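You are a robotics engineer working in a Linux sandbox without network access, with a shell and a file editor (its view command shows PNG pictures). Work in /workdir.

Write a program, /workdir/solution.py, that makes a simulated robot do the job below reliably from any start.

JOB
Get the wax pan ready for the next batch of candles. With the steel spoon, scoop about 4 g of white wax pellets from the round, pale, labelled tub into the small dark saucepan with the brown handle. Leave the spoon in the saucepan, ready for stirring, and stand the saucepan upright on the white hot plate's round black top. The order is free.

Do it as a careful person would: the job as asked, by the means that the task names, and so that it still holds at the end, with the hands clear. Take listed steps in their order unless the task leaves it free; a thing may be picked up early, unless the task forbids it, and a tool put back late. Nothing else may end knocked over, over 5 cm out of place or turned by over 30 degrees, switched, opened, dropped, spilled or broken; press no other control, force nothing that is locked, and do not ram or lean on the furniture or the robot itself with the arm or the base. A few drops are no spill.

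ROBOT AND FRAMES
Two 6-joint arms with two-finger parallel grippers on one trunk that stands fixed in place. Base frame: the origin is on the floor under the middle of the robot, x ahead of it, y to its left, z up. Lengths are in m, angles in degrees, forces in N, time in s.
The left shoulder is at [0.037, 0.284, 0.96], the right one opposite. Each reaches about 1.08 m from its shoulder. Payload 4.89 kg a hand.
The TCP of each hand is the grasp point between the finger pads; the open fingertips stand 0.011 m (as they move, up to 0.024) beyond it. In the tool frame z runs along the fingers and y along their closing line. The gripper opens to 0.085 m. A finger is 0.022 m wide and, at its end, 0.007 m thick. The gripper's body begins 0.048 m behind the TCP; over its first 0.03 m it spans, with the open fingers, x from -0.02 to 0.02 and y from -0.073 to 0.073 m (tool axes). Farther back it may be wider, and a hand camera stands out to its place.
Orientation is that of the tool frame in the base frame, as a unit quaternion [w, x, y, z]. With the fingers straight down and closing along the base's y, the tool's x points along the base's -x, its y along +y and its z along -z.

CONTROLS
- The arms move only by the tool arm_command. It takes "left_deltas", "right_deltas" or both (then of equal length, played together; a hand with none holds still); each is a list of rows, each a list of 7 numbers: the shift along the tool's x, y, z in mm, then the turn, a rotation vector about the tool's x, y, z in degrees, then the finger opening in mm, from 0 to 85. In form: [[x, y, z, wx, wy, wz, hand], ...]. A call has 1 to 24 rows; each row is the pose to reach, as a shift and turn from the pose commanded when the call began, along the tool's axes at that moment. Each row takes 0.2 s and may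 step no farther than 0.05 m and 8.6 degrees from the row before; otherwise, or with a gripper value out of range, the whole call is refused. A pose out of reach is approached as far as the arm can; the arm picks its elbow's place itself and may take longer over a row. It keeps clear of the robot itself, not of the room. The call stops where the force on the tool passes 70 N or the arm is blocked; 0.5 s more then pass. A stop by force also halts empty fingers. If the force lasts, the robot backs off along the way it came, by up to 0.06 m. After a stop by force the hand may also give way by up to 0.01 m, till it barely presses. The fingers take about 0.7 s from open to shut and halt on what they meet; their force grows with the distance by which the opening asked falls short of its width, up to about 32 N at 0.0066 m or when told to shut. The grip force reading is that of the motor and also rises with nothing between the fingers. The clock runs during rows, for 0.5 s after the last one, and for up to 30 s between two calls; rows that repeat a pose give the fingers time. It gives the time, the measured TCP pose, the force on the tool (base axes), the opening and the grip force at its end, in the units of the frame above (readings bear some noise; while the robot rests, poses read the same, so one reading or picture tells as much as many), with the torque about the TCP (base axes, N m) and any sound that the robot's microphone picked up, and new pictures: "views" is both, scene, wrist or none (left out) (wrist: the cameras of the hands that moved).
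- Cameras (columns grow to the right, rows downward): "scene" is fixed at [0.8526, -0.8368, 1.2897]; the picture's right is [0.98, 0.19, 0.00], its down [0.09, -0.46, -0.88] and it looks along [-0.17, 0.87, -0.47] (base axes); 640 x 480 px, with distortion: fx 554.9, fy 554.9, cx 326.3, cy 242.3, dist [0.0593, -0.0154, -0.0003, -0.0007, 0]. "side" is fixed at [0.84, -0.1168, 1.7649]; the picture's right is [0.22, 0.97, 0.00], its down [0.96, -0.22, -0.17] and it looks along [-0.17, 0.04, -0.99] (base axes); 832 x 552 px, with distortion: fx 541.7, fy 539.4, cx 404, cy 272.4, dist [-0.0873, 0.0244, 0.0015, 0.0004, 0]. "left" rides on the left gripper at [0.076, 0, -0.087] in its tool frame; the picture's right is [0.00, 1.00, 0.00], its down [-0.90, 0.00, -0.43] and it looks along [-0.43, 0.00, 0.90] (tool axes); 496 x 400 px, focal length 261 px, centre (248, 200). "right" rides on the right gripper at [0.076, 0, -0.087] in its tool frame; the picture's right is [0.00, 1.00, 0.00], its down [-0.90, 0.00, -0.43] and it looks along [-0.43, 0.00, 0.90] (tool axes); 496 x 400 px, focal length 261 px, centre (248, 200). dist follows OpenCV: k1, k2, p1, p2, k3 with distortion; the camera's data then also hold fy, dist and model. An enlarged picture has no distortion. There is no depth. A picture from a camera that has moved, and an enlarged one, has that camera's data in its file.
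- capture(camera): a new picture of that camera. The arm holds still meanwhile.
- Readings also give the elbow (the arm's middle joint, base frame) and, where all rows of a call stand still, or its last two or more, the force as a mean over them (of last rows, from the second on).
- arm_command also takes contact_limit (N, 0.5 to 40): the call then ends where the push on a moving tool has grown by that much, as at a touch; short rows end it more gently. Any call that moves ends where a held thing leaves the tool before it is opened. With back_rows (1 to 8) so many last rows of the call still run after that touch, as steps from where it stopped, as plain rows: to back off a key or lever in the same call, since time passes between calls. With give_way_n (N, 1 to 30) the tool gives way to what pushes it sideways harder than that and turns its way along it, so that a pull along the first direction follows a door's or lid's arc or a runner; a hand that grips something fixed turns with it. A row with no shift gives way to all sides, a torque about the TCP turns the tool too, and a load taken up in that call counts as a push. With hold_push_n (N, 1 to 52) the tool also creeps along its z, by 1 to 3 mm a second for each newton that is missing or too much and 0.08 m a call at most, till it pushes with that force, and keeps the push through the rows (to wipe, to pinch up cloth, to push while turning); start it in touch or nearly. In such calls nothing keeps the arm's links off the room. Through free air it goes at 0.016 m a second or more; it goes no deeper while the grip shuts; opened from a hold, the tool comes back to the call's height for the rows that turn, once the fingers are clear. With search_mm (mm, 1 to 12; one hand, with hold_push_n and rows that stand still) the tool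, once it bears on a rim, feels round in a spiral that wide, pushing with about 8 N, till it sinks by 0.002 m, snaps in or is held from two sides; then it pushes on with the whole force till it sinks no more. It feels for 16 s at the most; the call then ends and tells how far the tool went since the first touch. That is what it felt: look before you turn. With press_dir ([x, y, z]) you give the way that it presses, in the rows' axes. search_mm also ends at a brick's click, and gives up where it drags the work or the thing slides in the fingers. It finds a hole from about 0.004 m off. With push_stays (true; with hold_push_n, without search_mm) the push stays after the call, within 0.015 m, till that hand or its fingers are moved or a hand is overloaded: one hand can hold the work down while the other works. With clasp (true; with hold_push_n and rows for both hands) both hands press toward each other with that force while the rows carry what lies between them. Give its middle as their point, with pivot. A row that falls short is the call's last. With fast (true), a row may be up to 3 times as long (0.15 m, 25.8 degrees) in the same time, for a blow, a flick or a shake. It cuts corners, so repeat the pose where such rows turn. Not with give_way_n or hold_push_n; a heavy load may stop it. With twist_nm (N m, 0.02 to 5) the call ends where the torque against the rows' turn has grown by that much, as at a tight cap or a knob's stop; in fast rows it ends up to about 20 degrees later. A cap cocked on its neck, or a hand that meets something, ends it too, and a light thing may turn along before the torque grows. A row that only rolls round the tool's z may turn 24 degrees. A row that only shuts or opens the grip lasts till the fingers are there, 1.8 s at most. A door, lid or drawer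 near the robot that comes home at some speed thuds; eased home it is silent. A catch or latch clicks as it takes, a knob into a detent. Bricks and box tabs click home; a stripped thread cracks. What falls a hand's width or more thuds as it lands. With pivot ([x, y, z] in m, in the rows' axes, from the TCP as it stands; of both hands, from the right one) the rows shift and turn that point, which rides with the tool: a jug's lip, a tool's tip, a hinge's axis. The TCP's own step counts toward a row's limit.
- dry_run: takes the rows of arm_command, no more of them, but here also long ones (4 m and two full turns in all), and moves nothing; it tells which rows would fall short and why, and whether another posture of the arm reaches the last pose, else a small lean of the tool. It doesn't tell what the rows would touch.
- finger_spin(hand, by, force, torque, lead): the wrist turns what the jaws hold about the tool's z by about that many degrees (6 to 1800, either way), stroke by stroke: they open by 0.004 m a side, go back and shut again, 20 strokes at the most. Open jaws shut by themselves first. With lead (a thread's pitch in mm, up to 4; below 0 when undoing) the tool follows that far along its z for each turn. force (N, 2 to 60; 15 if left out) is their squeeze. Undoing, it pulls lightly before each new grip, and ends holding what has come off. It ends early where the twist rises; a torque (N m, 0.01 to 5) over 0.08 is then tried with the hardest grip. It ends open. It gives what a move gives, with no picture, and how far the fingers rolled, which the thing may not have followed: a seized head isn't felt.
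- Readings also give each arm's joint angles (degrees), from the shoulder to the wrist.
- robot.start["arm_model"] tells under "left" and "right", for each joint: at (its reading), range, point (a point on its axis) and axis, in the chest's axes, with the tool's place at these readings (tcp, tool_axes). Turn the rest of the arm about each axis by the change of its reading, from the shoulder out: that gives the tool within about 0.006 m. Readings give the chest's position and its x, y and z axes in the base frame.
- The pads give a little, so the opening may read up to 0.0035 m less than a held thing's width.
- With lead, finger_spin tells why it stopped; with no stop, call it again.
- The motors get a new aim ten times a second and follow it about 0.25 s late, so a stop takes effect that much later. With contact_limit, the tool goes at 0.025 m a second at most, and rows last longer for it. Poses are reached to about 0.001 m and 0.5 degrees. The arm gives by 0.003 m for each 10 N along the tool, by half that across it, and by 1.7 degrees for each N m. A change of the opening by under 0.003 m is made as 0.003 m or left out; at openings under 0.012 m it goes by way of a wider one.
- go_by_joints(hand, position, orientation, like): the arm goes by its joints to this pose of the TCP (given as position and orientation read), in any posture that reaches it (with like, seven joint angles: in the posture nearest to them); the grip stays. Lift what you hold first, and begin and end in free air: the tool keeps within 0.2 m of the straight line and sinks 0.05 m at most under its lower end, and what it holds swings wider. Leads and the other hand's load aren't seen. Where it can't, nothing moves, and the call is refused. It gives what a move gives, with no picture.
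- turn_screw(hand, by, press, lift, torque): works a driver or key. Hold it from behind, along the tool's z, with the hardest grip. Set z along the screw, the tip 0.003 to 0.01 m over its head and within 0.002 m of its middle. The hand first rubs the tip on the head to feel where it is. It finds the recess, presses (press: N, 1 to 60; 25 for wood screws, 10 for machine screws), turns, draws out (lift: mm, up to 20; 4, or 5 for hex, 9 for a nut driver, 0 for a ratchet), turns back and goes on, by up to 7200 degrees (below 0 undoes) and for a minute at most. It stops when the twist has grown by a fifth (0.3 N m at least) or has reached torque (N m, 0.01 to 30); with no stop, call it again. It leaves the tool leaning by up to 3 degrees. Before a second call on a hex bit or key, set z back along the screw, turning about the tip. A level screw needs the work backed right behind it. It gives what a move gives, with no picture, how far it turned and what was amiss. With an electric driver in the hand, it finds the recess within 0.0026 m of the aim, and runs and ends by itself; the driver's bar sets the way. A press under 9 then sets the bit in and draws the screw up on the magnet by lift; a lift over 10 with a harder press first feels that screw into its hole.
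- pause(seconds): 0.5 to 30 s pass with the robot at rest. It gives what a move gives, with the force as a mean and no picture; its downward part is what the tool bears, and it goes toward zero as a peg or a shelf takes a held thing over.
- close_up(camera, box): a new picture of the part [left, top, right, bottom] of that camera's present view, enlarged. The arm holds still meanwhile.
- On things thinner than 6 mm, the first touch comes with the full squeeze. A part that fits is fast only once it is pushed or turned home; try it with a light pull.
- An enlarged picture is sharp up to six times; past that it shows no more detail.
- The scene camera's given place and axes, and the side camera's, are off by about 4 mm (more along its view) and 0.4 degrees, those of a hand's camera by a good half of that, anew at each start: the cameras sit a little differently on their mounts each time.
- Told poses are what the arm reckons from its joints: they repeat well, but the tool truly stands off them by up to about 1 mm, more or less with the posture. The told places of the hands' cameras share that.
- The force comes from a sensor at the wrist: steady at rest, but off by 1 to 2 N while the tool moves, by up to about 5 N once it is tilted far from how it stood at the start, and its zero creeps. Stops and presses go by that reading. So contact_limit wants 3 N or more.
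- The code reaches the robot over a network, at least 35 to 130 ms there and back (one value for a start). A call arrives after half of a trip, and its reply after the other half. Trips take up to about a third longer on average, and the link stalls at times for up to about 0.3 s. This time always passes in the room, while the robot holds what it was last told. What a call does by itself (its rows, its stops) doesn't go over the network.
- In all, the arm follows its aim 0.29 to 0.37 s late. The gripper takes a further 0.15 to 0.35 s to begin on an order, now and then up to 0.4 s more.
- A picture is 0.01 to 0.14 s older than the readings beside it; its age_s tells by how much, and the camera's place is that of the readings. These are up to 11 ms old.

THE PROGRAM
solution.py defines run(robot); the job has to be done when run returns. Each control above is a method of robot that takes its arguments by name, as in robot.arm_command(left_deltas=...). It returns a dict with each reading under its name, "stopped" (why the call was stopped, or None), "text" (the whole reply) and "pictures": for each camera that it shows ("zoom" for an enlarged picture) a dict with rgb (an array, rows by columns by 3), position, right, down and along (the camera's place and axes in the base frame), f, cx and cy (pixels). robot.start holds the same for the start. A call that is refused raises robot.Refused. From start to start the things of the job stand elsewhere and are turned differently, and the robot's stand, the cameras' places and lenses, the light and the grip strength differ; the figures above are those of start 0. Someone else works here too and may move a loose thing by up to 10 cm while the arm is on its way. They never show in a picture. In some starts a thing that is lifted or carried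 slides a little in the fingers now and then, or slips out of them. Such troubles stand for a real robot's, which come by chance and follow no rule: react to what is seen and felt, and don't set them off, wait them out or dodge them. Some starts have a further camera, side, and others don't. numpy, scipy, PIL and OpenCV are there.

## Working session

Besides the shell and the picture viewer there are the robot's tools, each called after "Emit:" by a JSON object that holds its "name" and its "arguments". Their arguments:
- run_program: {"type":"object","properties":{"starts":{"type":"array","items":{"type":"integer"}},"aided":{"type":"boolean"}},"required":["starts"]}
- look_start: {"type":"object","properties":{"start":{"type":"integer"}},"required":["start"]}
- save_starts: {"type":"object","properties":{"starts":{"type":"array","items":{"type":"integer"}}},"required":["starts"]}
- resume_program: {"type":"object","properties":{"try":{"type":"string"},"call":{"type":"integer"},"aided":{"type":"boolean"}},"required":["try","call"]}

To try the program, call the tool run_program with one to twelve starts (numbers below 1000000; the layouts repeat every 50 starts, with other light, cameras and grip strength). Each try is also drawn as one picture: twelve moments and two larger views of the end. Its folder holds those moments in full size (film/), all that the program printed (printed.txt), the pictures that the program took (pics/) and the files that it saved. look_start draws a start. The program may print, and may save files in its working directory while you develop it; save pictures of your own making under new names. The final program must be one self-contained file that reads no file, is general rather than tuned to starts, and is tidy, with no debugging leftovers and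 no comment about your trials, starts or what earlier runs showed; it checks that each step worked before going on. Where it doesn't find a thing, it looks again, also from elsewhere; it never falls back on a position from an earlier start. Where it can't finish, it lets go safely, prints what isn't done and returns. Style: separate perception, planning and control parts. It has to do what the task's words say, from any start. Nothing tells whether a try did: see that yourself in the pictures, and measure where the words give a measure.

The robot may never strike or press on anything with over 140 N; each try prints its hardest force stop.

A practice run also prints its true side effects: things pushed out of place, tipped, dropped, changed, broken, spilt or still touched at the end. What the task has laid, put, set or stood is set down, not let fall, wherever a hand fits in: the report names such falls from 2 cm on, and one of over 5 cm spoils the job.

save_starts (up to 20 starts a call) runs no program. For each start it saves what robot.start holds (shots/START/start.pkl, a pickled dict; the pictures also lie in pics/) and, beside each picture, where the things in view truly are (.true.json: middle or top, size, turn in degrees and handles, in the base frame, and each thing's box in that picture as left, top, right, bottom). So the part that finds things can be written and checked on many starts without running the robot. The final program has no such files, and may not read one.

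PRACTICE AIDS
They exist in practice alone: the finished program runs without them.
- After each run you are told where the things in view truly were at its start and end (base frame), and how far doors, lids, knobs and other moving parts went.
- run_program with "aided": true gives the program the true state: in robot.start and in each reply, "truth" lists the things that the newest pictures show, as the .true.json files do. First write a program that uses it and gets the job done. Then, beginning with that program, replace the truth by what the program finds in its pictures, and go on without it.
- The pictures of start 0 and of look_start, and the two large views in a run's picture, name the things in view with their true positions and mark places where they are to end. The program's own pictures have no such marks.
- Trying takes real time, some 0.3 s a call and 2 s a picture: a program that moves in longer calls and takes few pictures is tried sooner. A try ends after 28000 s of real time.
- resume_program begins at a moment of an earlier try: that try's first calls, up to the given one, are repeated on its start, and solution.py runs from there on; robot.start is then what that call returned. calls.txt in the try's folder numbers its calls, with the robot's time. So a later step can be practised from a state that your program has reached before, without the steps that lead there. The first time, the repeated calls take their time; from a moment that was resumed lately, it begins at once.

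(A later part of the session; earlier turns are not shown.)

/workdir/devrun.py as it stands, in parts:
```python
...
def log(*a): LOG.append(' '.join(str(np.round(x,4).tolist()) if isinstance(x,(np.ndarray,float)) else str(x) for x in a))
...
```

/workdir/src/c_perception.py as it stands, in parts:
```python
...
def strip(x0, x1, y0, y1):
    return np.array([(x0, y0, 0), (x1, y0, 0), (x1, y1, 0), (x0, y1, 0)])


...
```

Emit:
{"name": "run_program", "arguments": {"starts": [1,3,8,13,14,0,2,5,6,7,9,10], "aided": true}}

```text
start 1: the program ran to its end; ended at 316 s after 126 calls; force stops 0; side effects: spilled 6 ml or g; spoon was dropped, not set down; something was spilt; picture: runs/026_start1/film.png
truly, at the start (base frame, m): steel spoon middle [0.835, -0.109, 0.769], turned -89.0 degrees; wax pellet tub middle [0.767, -0.27, 0.798], turned -172.0 degrees; wax pan middle [0.635, 0.223, 0.793], turned 3.0 degrees; hot plate ring top [0.905, 0.047, 0.826], turned -90.0 degrees
truly, at the end (base frame, m): steel spoon middle [0.943, -0.207, 0.77], turned -21.0 degrees; wax pellet tub middle [0.765, -0.266, 0.798], turned -172.0 degrees; wax pan middle [0.635, 0.223, 0.793], turned 3.0 degrees; hot plate ring top [0.905, 0.047, 0.826], turned -90.0 degrees; charger cable middle [0.788, 0.654, 0.763]; wax-filled foil mould middle [0.921, -0.151, 0.767], turned 93.0 degrees; hot plate knob middle [0.817, 0.018, 0.792], turned to -0.0 degrees (shut 0.0, open 240.0); foil mould middle [0.956, -0.135, 0.767], turned 128.0 degrees
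truly, parts that move: hot plate knob turns from 0 (shut) to 240 (open) degrees: 0 at the start, 0 to 0 on the way, -0 at the end
The spoon slipped out of the fingers; looking again.
The spoon slipped out of the fingers; looking again.
Stopping: found no way to reach the spoon.
Done, with about 4.4 g of pellets.

start 3: the program ran to its end; ended at 173 s after 70 calls; force stops 0; side effects: spoon on the floor; spilled 5 ml or g; spoon was dropped, not set down; something was spilt; picture: runs/026_start3/film.png
truly, at the start (base frame, m): steel spoon middle [0.866, -0.174, 0.769], turned -93.0 degrees; wax pellet tub middle [0.612, -0.255, 0.798], turned -75.0 degrees; wax pan middle [0.698, 0.148, 0.793], turned 66.0 degrees; hot plate ring top [0.946, -0.023, 0.826], turned -94.0 degrees
truly, at the end (base frame, m): steel spoon middle [0.594, -0.546, 0.01], turned 48.0 degrees; wax pellet tub middle [0.608, -0.249, 0.798], turned -75.0 degrees; wax pan middle [0.698, 0.148, 0.793], turned 66.0 degrees; hot plate ring top [0.946, -0.023, 0.826], turned -94.0 degrees; hot plate knob middle [0.856, -0.046, 0.792], turned to -0.0 degrees (shut 0.0, open 240.0); hot plate middle [0.941, -0.02, 0.794], turned -91.0 degrees; square felt mat middle [0.949, -0.02, 0.761], its own corners [[0.863, 0.079, 0.761], [0.853, -0.108, 0.761], [1.035, -0.118, 0.761], [1.045, 0.069, 0.761]], 100% lying open; wax-filled foil mould middle [0.947, -0.224, 0.767], turned 89.0 degrees; foil mould middle [0.985, -0.208, 0.767], turned 125.0 degrees; foil mould middle [1.003, -0.163, 0.767], turned 141.0 degrees; foil mould middle [1.033, -0.191, 0.767], turned -139.0 degrees; foil mould middle [1.004, -0.256, 0.767], turned -73.0 degrees; foil mould middle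 [1.038, -0.232, 0.767], turned -91.0 degrees; foil mould middle [1.048, -0.272, 0.767], turned 52.0 degrees; foil mould middle [0.936, -0.411, 0.767], turned 54.0 degrees; foil mould middle [1.096, -0.227, 0.768], turned 6.0 degrees
truly, parts that move: hot plate knob turns from 0 (shut) to 240 (open) degrees: 0 at the start, 0 to 0 on the way, -0 at the end
est 4.07
Stopping: cal.
Done, with about 4.1 g of pellets.

start 8: the program ran to its end; ended at 43 s after 12 calls; force stops 0; side effects: none; picture: runs/026_start8/film.png
truly, at the start (base frame, m): steel spoon middle [0.92, -0.018, 0.769], turned -85.0 degrees; wax pellet tub middle [0.714, -0.093, 0.798], turned 94.0 degrees; wax pan middle [0.749, 0.092, 0.793], turned 94.0 degrees; hot plate ring top [0.977, 0.143, 0.826], turned -86.0 degrees
truly, at the end (base frame, m): steel spoon middle [0.92, -0.018, 0.769], turned -85.0 degrees; wax pellet tub middle [0.714, -0.093, 0.798], turned 94.0 degrees; wax pan middle [0.749, 0.092, 0.793], turned 94.0 degrees; hot plate ring top [0.977, 0.143, 0.826], turned -86.0 degrees
truly, parts that move: hot plate knob turns from 0 (shut) to 240 (open) degrees: 0 at the start, 0 to 0 on the way, 0 at the end
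Stopping: found no way to reach the spoon.
Done, with about 0.0 g of pellets.

start 13: the program ran to its end; ended at 686 s after 240 calls; force stops 0; side effects: mould broken; spilled 4 ml or g; mould was pushed out of place; spoon was dropped, not set down; something was spilt; picture: runs/026_start13/film.png
truly, at the start (base frame, m): steel spoon middle [0.827, -0.215, 0.769], turned -95.0 degrees; wax pellet tub middle [0.592, -0.25, 0.798], turned 9.0 degrees; wax pan middle [0.713, 0.181, 0.793], turned 60.0 degrees; hot plate ring top [0.912, -0.066, 0.826], turned -96.0 degrees; hot plate knob middle [0.822, -0.086, 0.792], turned to 0.0 degrees (shut 0.0, open 240.0); wax-filled foil mould middle [0.906, -0.267, 0.767], turned 87.0 degrees; hot plate middle [0.907, -0.064, 0.794], turned -93.0 degrees; phone charger middle [0.877, 0.407, 0.771], turned -98.0 degrees
truly, at the end (base frame, m): steel spoon middle [0.898, -0.417, 0.77], turned -13.0 degrees; wax pellet tub middle [0.59, -0.246, 0.798], turned 9.0 degrees; wax pan middle [0.713, 0.181, 0.793], turned 60.0 degrees; hot plate ring top [0.912, -0.066, 0.826], turned -96.0 degrees; foil mould middle [0.893, -0.444, 0.767], turned 43.0 degrees; foil mould middle [0.97, -0.41, 0.767], turned -124.0 degrees; foil mould middle [0.992, -0.478, 0.768], turned 5.0 degrees; foil mould middle [1.009, -0.397, 0.767], turned 132.0 degrees; foil mould middle [0.963, -0.301, 0.767], turned -75.0 degrees; foil mould middle [1.033, -0.362, 0.767], turned 13.0 degrees; foil mould middle [1.006, -0.319, 0.767], turned 50.0 degrees; wax-filled foil mould middle [0.906, -0.267, 0.767], turned 87.0 degrees; foil mould middle [0.998, -0.278, 0.767], turned -92.0 degrees; foil mould middle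 [0.945, -0.253, 0.767], turned 123.0 degrees; tabbed wick middle [1.079, -0.438, 0.765], turned 149.0 degrees; tabbed wick middle [1.083, -0.399, 0.774], turned -9.0 degrees
truly, parts that move: hot plate knob turns from 0 (shut) to 240 (open) degrees: 0 at the start, 0 to 0 on the way, -0 at the end; blue socket switch turns from -13 (shut) to 13 (open) degrees: 13 at the start, 13 to 13 on the way, 13 at the end; second yellow socket switch turns from -13 (shut) to 13 (open) degrees: 13 at the start, 13 to 13 on the way, 13 at the end; green socket switch turns from -13 (shut) to 13 (open) degrees: 13 at the start, 13 to 13 on the way, 13 at the end
The spoon slipped out of the fingers; looking again.
The spoon slipped out of the fingers; looking again.
The spoon is no longer in its place; looking again.
The spoon was not between the fingers; looking again.
The spoon could not be reached; looking again.
The spoon could not be reached; looking again.
The spoon could not be reached; looking again.
The spoon could not be reached; looking again.
The spoon was not between the fingers; looking again.
The spoon could not be reached; looking again.
Done, with about 4.1 g of pellets.

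start 14: the program ran to its end; ended at 272 s after 93 calls; force stops 0; side effects: spilled 4 ml or g; spoon was dropped, not set down; something was spilt; picture: runs/026_start14/film.png
truly, at the start (base frame, m): steel spoon middle [0.899, -0.218, 0.769], turned -96.0 degrees; wax pellet tub middle [0.705, -0.02, 0.798], turned 16.0 degrees; wax pan middle [0.767, 0.245, 0.793], turned 75.0 degrees; hot plate ring top [0.985, -0.07, 0.826], turned -96.0 degrees
truly, at the end (base frame, m): steel spoon middle [0.953, -0.163, 0.77], turned -22.0 degrees; wax pellet tub middle [0.699, -0.01, 0.798], turned 16.0 degrees; wax pan middle [0.701, 0.197, 0.793], turned 111.0 degrees; hot plate ring top [0.985, -0.07, 0.826], turned -96.0 degrees; hot plate knob middle [0.895, -0.09, 0.792], turned to -0.0 degrees (shut 0.0, open 240.0); hot plate middle [0.98, -0.068, 0.794], turned -94.0 degrees
truly, parts that move: hot plate knob turns from 0 (shut) to 240 (open) degrees: 0 at the start, 0 to 0 on the way, -0 at the end; blue socket switch turns from -13 (shut) to 13 (open) degrees: 13 at the start, 13 to 13 on the way, 13 at the end; second yellow socket switch turns from -13 (shut) to 13 (open) degrees: 13 at the start, 13 to 13 on the way, 13 at the end; green socket switch turns from -13 (shut) to 13 (open) degrees: 13 at the start, 13 to 13 on the way, 13 at the end
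The spoon slipped out of the fingers; looking again.
The spoon is no longer in its place; looking again.
Stopping: found no way to reach the spoon.
Done, with about 3.5 g of pellets.

start 0: the program ran to its end; ended at 356 s after 148 calls; force stops 0; side effects: spoon on the floor; spilled 6 ml or g; spoon was dropped, not set down; something was spilt; picture: runs/026_start0/film.png
truly, at the start (base frame, m): steel spoon middle [0.9, -0.194, 0.769], turned -91.0 degrees; wax pellet tub middle [0.752, -0.339, 0.798], turned -12.0 degrees; wax pan middle [0.714, -0.006, 0.793], turned 83.0 degrees; hot plate ring top [0.973, -0.039, 0.826], turned -91.0 degrees
truly, at the end (base frame, m): steel spoon middle [0.595, -0.535, 0.009], turned 52.0 degrees; wax pellet tub middle [0.746, -0.326, 0.798], turned -11.0 degrees; wax pan middle [0.714, -0.006, 0.793], turned 83.0 degrees; hot plate ring top [0.973, -0.039, 0.826], turned -91.0 degrees; hot plate knob middle [0.885, -0.066, 0.792], turned to -0.0 degrees (shut 0.0, open 240.0); hot plate middle [0.968, -0.038, 0.794], turned -89.0 degrees; square felt mat middle [0.977, -0.036, 0.761], its own corners [[0.886, 0.059, 0.761], [0.884, -0.128, 0.761], [1.066, -0.131, 0.761], [1.069, 0.056, 0.761]], 100% lying open; wax-filled foil mould middle [0.982, -0.241, 0.767], turned 92.0 degrees; foil mould middle [1.036, -0.177, 0.767], turned 144.0 degrees; foil mould middle [1.02, -0.223, 0.767], turned 127.0 degrees; foil mould middle [1.068, -0.204, 0.767], turned -136.0 degrees; foil mould middle [1.041, -0.27, 0.767], turned -71.0 degrees; foil mould middle [1.074, -0.245, 0.767], turned -88.0 degrees; foil mould middle [1.085, -0.285, 0.767], turned 54.0 degrees; foil mould middle [1.132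, -0.237, 0.768], turned 9.0 degrees; wax granule bag middle [1.196, -0.085, 0.805]
truly, parts that move: hot plate knob turns from 0 (shut) to 240 (open) degrees: 0 at the start, 0 to 0 on the way, -0 at the end; blue socket switch turns from -13 (shut) to 13 (open) degrees: 13 at the start, 13 to 13 on the way, 13 at the end
est 4.41
Stopping: cal.
Done, with about 4.4 g of pellets.

start 2: the program ran to its end; ended at 185 s after 85 calls; force stops 0; side effects: none; picture: runs/026_start2/film.png
truly, at the start (base frame, m): steel spoon middle [0.829, -0.201, 0.769], turned -96.0 degrees; wax pellet tub middle [0.702, -0.305, 0.798], turned -147.0 degrees; wax pan middle [0.64, -0.029, 0.793], turned -140.0 degrees; hot plate ring top [0.916, -0.054, 0.826], turned -97.0 degrees
truly, at the end (base frame, m): steel spoon middle [0.564, -0.292, 0.768], turned -90.0 degrees; wax pellet tub middle [0.7, -0.302, 0.798], turned -147.0 degrees; wax pan middle [0.66, 0.054, 0.793], turned 110.0 degrees; hot plate ring top [0.916, -0.054, 0.826], turned -97.0 degrees; foil mould middle [0.886, -0.442, 0.767], turned 51.0 degrees; wax-filled foil mould middle [0.906, -0.255, 0.767], turned 86.0 degrees; hot plate knob middle [0.826, -0.072, 0.792], turned to -0.0 degrees (shut 0.0, open 240.0); foil mould middle [0.946, -0.242, 0.767], turned 122.0 degrees; foil mould middle [0.962, -0.29, 0.767], turned -76.0 degrees; foil mould middle [0.967, -0.4, 0.767], turned -125.0 degrees; foil mould middle [0.964, -0.441, 0.767], turned -88.0 degrees; foil mould middle [0.966, -0.197, 0.767], turned 138.0 degrees
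truly, parts that move: hot plate knob turns from 0 (shut) to 240 (open) degrees: 0 at the start, 0 to 0 on the way, -0 at the end
Stopping: found no way to move the right arm.
Done, with about 3.6 g of pellets.

start 5: the program ran to its end; ended at 521 s after 155 calls; force stops 0; side effects: spoon was dropped, not set down; picture: runs/026_start5/film.png
truly, at the start (base frame, m): steel spoon middle [0.899, -0.067, 0.769], turned -84.0 degrees; wax pellet tub middle [0.682, -0.035, 0.798], turned 173.0 degrees; wax pan middle [0.743, 0.155, 0.793], turned -177.0 degrees; hot plate ring top [0.955, 0.095, 0.826], turned -85.0 degrees; hot plate knob middle [0.87, 0.059, 0.792], turned to 0.0 degrees (shut 0.0, open 240.0); phone charger middle [0.832, 0.553, 0.771], turned -87.0 degrees; hot plate cord middle [1.004, 0.385, 0.798]
truly, at the end (base frame, m): steel spoon middle [0.907, -0.118, 0.768], turned -82.0 degrees; wax pellet tub middle [0.682, -0.035, 0.798], turned 173.0 degrees; wax pan middle [0.701, 0.173, 0.793], turned 110.0 degrees; hot plate ring top [0.955, 0.095, 0.826], turned -85.0 degrees; wax-filled foil mould middle [0.986, -0.104, 0.767], turned 98.0 degrees; foil mould middle [1.022, -0.082, 0.767], turned 134.0 degrees; hot plate knob middle [0.87, 0.059, 0.792], turned to -0.0 degrees (shut 0.0, open 240.0); foil mould middle [1.032, -0.035, 0.767], turned 150.0 degrees; foil mould middle [1.048, -0.126, 0.767], turned -64.0 degrees; foil mould middle [1.067, -0.058, 0.767], turned -130.0 degrees; hot plate middle [0.949, 0.097, 0.794], turned -82.0 degrees; foil mould middle [1.078, -0.098, 0.767], turned -82.0 degrees; square felt mat middle [0.958, 0.099, 0.761], its own corners [[0.857, 0.183, 0.761], [0.876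, -0.003, 0.761], [1.057, 0.015, 0.761], [1.038, 0.201, 0.761]], 100% lying open; foil mould middle [1.094, -0.136, 0.767], turned 61.0 degrees; foil mould middle [1.075, -0.232, 0.767], turned -114.0 degrees; foil mould middle [1.135, -0.083, 0.768], turned 15.0 degrees
truly, parts that move: hot plate knob turns from 0 (shut) to 240 (open) degrees: 0 at the start, 0 to 0 on the way, -0 at the end; blue socket switch turns from -13 (shut) to 13 (open) degrees: 13 at the start, 13 to 13 on the way, 13 at the end
The spoon slipped out of the fingers; looking again.
The spoon is no longer in its place; looking again.
The spoon is no longer in its place; looking again.
The spoon is no longer in its place; looking again.
The spoon is no longer in its place; looking again.
The spoon is no longer in its place; looking again.
The spoon is no longer in its place; looking again.
The spoon is no longer in its place; looking again.
The spoon is no longer in its place; looking again.
The spoon slipped out of the fingers; looking again.
Done, with about 0.0 g of pellets.

start 6: the program ran to its end; ended at 359 s after 126 calls; force stops 0; side effects: spoon on the floor; spoon was dropped, not set down; something was spilt; picture: runs/026_start6/film.png
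truly, at the start (base frame, m): steel spoon middle [0.866, -0.012, 0.769], turned -84.0 degrees; wax pellet tub middle [0.633, -0.177, 0.798], turned 50.0 degrees; wax pan middle [0.676, 0.21, 0.793], turned -121.0 degrees; hot plate ring top [0.919, 0.151, 0.826], turned -84.0 degrees
truly, at the end (base frame, m): steel spoon middle [0.878, -0.369, 0.01], turned -40.0 degrees; wax pellet tub middle [0.626, -0.166, 0.798], turned 51.0 degrees; wax pan middle [0.621, 0.252, 0.793], turned 110.0 degrees; hot plate ring top [0.919, 0.151, 0.826], turned -84.0 degrees; phone charger middle [0.791, 0.607, 0.771], turned -86.0 degrees; charger cable middle [0.742, 0.743, 0.763]; hot plate knob middle [0.835, 0.113, 0.792], turned to -0.0 degrees (shut 0.0, open 240.0); blue socket switch middle [0.836, 0.639, 0.791], turned to 13.0 degrees (shut -13.0, open 13.0)
truly, parts that move: hot plate knob turns from 0 (shut) to 240 (open) degrees: 0 at the start, 0 to 0 on the way, -0 at the end; blue socket switch turns from -13 (shut) to 13 (open) degrees: 13 at the start, 13 to 13 on the way, 13 at the end; second yellow socket switch turns from -13 (shut) to 13 (open) degrees: 13 at the start, 13 to 13 on the way, 13 at the end
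The spoon slipped out of the fingers; looking again.
The spoon is no longer in its place; looking again.
Stopping: found no spoon.
Done, with about 2.9 g of pellets.

start 7: the program ran to its end; ended at 341 s after 119 calls; force stops 0; side effects: spilled 5 ml or g; spoon was dropped, not set down; something was spilt; picture: runs/026_start7/film.png
truly, at the start (base frame, m): steel spoon middle [0.916, -0.086, 0.769], turned -88.0 degrees; wax pellet tub middle [0.683, -0.024, 0.798], turned -96.0 degrees; wax pan middle [0.733, 0.294, 0.793], turned 76.0 degrees; hot plate ring top [0.983, 0.072, 0.826], turned -89.0 degrees
truly, at the end (base frame, m): steel spoon middle [0.697, -0.052, 0.838], turned -66.0 degrees; wax pellet tub middle [0.679, -0.015, 0.798], turned -95.0 degrees; wax pan middle [0.661, 0.215, 0.793], turned 111.0 degrees; hot plate ring top [0.983, 0.072, 0.826], turned -89.0 degrees; hot plate knob middle [0.896, 0.041, 0.792], turned to -0.0 degrees (shut 0.0, open 240.0)
truly, parts that move: hot plate knob turns from 0 (shut) to 240 (open) degrees: 0 at the start, 0 to 0 on the way, -0 at the end; blue socket switch turns from -13 (shut) to 13 (open) degrees: 13 at the start, 13 to 13 on the way, 13 at the end; second yellow socket switch turns from -13 (shut) to 13 (open) degrees: 13 at the start, 13 to 13 on the way, 13 at the end
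The spoon slipped out of the fingers; looking again.
Stopping: found no spoon.
Done, with about 2.9 g of pellets.

start 9: the program ran to its end; ended at 255 s after 109 calls; force stops 0; side effects: spoon on the floor; spilled 6 ml or g; spoon was dropped, not set down; something was spilt; picture: runs/026_start9/film.png
truly, at the start (base frame, m): steel spoon middle [0.865, -0.242, 0.769], turned -94.0 degrees; wax pellet tub middle [0.617, -0.095, 0.798], turned -101.0 degrees; wax pan middle [0.69, 0.15, 0.793], turned 88.0 degrees; hot plate ring top [0.947, -0.092, 0.826], turned -95.0 degrees; hot plate knob middle [0.858, -0.113, 0.792], turned to 0.0 degrees (shut 0.0, open 240.0); wax-filled foil mould middle [0.945, -0.293, 0.767], turned 88.0 degrees; hot plate middle [0.943, -0.089, 0.794], turned -92.0 degrees
truly, at the end (base frame, m): steel spoon middle [0.49, -0.488, 0.011], turned 99.0 degrees; wax pellet tub middle [0.613, -0.079, 0.798], turned -101.0 degrees; wax pan middle [0.69, 0.15, 0.793], turned 88.0 degrees; hot plate ring top [0.947, -0.092, 0.826], turned -95.0 degrees; hot plate knob middle [0.858, -0.113, 0.792], turned to -0.0 degrees (shut 0.0, open 240.0); hot plate middle [0.943, -0.089, 0.794], turned -92.0 degrees; square felt mat middle [0.951, -0.089, 0.761], its own corners [[0.866, 0.011, 0.761], [0.853, -0.175, 0.761], [1.035, -0.188, 0.761], [1.048, -0.001, 0.761]], 100% lying open; hot plate cord middle [1.045, 0.186, 0.798]; foil mould middle [1.002, -0.233, 0.767], turned 140.0 degrees; lilac paint jar lid middle [1.131, 0.116, 0.817], turned -80.0 degrees; wax-filled foil mould middle [0.945, -0.293, 0.767], turned 88.0 degrees; gel medium jar lid middle [1.043, 0.254, 0.792], turned -69.0 degrees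; lilac paint jar middle [1.131, 0.116, 0.79], turned -80.0 degrees; foil mould middle [0.984, -0.278, 0.767], turned 124.0 degrees; gel medium jar middle [1.043, 0.254, 0.777], turned -69.0 degrees; white paint jar middle [1.104, 0.189, 0.784], turned -128.0 degrees
truly, parts that move: hot plate knob turns from 0 (shut) to 240 (open) degrees: 0 at the start, 0 to 0 on the way, -0 at the end
est 4.27
Stopping: cal.
Done, with about 4.4 g of pellets.

start 10: the program ran to its end; ended at 587 s after 208 calls; force stops 0; side effects: none; picture: runs/026_start10/film.png
truly, at the start (base frame, m): steel spoon middle [0.888, -0.157, 0.769], turned -90.0 degrees; wax pellet tub middle [0.754, -0.236, 0.798], turned -79.0 degrees; wax pan middle [0.736, 0.043, 0.793], turned 113.0 degrees; hot plate ring top [0.958, -0.001, 0.826], turned -90.0 degrees
truly, at the end (base frame, m): steel spoon middle [0.834, -0.372, 0.765], turned -72.0 degrees; wax pellet tub middle [0.754, -0.236, 0.798], turned -79.0 degrees; wax pan middle [0.736, 0.043, 0.793], turned 113.0 degrees; hot plate ring top [0.958, -0.001, 0.826], turned -90.0 degrees; foil mould middle [0.973, -0.389, 0.767], turned 58.0 degrees; foil mould middle [1.05, -0.379, 0.767], turned -81.0 degrees; foil mould middle [1.049, -0.338, 0.767], turned -119.0 degrees; wax-filled foil mould middle [0.972, -0.202, 0.767], turned 93.0 degrees; foil mould middle [1.031, -0.23, 0.767], turned -69.0 degrees; foil mould middle [1.086, -0.321, 0.767], turned 138.0 degrees; foil mould middle [1.009, -0.183, 0.767], turned 128.0 degrees; foil mould middle [1.076, -0.244, 0.767], turned 55.0 degrees; foil mould middle [1.107, -0.284, 0.767], turned 19.0 degrees; foil mould middle [1.064, -0.204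, 0.767], turned -87.0 degrees; tabbed wick middle [1.16, -0.355, 0.765], turned 154.0 degrees; foil mould middle [1.056, -0.163, 0.767], turned -135.0 degrees
truly, parts that move: hot plate knob turns from 0 (shut) to 240 (open) degrees: 0 at the start, 0 to 0 on the way, -0 at the end
The spoon slipped out of the fingers; looking again.
The spoon slipped out of the fingers; looking again.
The spoon slipped out of the fingers; looking again.
The spoon slipped out of the fingers; looking again.
The spoon was not between the fingers; looking again.
The spoon was not between the fingers; looking again.
The spoon was not between the fingers; looking again.
The spoon was not between the fingers; looking again.
The spoon was not between the fingers; looking again.
The spoon was not between the fingers; looking again.
Done, with about 0.0 g of pellets.
```

```bash
cd /workdir; cat > brief.py <<'E'
import sys,glob,re
for d in sorted(glob.glob(f'/workdir/runs/{sys.argv[1]}_start*'),key=lambda s:int(s.split('start')[1])):
    if len(sys.argv)>2 and d.split('start')[1] not in sys.argv[2:]: continue
    o=[];n=0
    for l in open(d+'/log.txt'):
        w=l.split()
        if not w: continue
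        if l.startswith('['):
            if w[3] not in('recover','survey','leave_handle'): o.append(f'{w[3][:6]}@{w[0][1:]}')
            last=w[2]
        elif 'WEIGH' in l: o.append(f'W{w[2]}({float(w[6]):.0f},{float(w[7])-885:.0f},p{float(w[9]):.0f},r{float(w[10]):.0f})')
        elif 'stopped in' in l: o.append(f'<{w[0][1:]} {w[1][:-1]} row{w[5]} {" ".join(w[8:13])}>')
        elif l.startswith('   ['): o.append(l.strip()[:120])
        elif w[0]=='gap': o.append('g%.1f'%(float(w[1])*1000))
        elif w[0] in('pitch','lift'): o.append('%.3g'%float(w[1]))
        elif w[0]=='SETBACK':
            o.append('!'+w[1]+'-'+w[-1]); n+=1
            if n>3: break
        elif w[0]=='STUCK': o.append(l.strip()[:130]); break
    print(d.split('start')[1]+':',' '.join(o),last)
E
python brief.py 026
```

```text
0: pick_s@10 g12.5 regrip@18 g13.9 g11.5 W0.00(-178,4,p-1,r1) scoop@38 0.001 W2.73(-179,2,p0,r-0) W0.00(-179,1,p-0,r0) scoop@64 0.0052 W2.28(-179,2,p0,r-0) shed@77 59.1 W2.00(-178,2,p-0,r-1) shed@89 65.1 W1.99(-178,2,p1,r2) shed@101 71.1 W2.03(-179,2,p0,r-0) shed@114 77.1 W1.68(-178,0,p-0,r-1) W0.00(-178,2,p1,r1) STUCK cal [('work', 1046), ('cal_end', 1434)] r=805]
1: pick_s@10 g14.0 <18 t=52.1 row8 the held thing left the> !spoon-fingers pick_s@30 g14.0 put_sp@38 pick_s@44 g12.5 regrip@52 g14.0 g11.5 W0.00(-180,-3,p1,r-2) scoop@73 0.001 W3.33(-181,-4,p3,r-4) W0.00(-180,-1,p0,r-0) scoop@99 0.0066 W1.04(-180,-2,p1,r-8) !spoon-fingers pick_s@124 STUCK found no way to reach the spoon [('work', 1044), ('take_spoon', 1112), ('pick_spoon', 1124), ('needed', 1019)] r=793]
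2: take_h@13 g17.7 pick_s@21 g14.0 put_sp@29 pick_s@35 g12.5 regrip@43 g14.0 g11.7 W0.00(-243,-5,p1,r0) scoop@63 0.001 W3.64(-243,-5,p-1,r0) STUCK found no way to move the right arm [('work', 1045), ('dose', 1188), ('cal_pour', 1427), ('go', 1059), ('needed', 1019)] r=408]
3: pick_s@10 g12.5 regrip@18 g14.1 g11.5 W0.00(-258,-2,p1,r3) scoop@38 0.001 W4.07(-258,3,p-1,r-1) W0.00(-258,0,p1,r3) STUCK cal [('work', 1046), ('cal_end', 1434)] r=291]
5: take_h@13 g17.6 pick_s@21 g12.4 <29 t=78.2 row7 the held thing left the> !spoon-fingers pick_s@40 !spoon-place pick_s@53 !spoon-place pick_s@66 !spoon-place r=516]
6: take_h@13 g17.6 pick_s@21 g12.4 regrip@29 g14.1 g11.5 W0.00(-100,3,p2,r-7) scoop@49 0.001 W2.87(-99,6,p0,r-1) W0.06(-99,3,p0,r-7) scoop@75 !spoon-fingers pick_s@87 [88 t=238.1] heard: thud, thud, thud !spoon-place STUCK found no spoon [('work', 1039), ('survey', 1088)] r=765]
7: take_h@13 g17.6 pick_s@20 g12.3 regrip@28 g14.0 g11.5 W0.00(-140,-3,p2,r-2) scoop@50 0.001 W2.92(-140,-2,p2,r-1) W0.05(-139,-5,p2,r-6) scoop@76 0.0055 !spoon-fingers STUCK found no spoon [('work', 1039), ('survey', 1088)] r=703]
8: pick_s@10 STUCK found no way to reach the spoon [('work', 1044), ('take_spoon', 1112), ('pick_spoon', 1124), ('needed', 1019)] r=92]
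9: pick_s@10 g12.5 regrip@18 g14.1 g11.2 W0.00(-195,2,p1,r-3) scoop@38 0.001 W2.02(-196,3,p-0,r-0) W0.15(-196,2,p-0,r-0) scoop@64 0.0033 W2.68(-196,3,p-1,r-0) shed@77 47 W2.54(-196,2,p1,r-1) W0.13(-196,0,p-0,r1) STUCK cal [('work', 1046), ('cal_end', 1434)] r=561]
10: pick_s@10 g14.0 <18 t=50.5 row5 the held thing left the> !spoon-fingers pick_s@30 g13.5 put_sp@38 pick_s@44 g12.7 <52 t=127.4 row5 the held thing left the> !spoon-fingers pick_s@63 g12.5 regrip@71 <72 t=184.2 row4 the held thing left the> !spoon-fingers pick_s@83 g12.5 <91 t=240.3 row8 the held thing left the> !spoon-fingers r=524]
13: pick_s@10 g12.6 <18 t=50.9 row5 the held thing left the> !spoon-fingers pick_s@29 g12.6 regrip@37 g14.1 g11.5 W0.00(-280,7,p0,r-1) scoop@57 0.001 W4.14(-281,8,p-2,r-1) W0.60(-280,-6,p8,r-6) !spoon-fingers pick_s@112 [113 t=319.3] heard: thud !spoon-place pick_s@125 !spoon-fingers r=1031]
14: take_h@13 g17.2 pick_s@20 g12.1 regrip@28 g14.1 g11.7 W0.00(-143,1,p-0,r5) scoop@50 0.001 W3.46(-142,-1,p3,r4) !spoon-fingers pick_s@78 [79 t=225.2] heard: thud !spoon-place pick_s@91 STUCK found no way to reach the spoon [('work', 1044), ('take_spoon', 1112), ('pick_spoon', 1124), ('needed', 1019)] r=792]
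```

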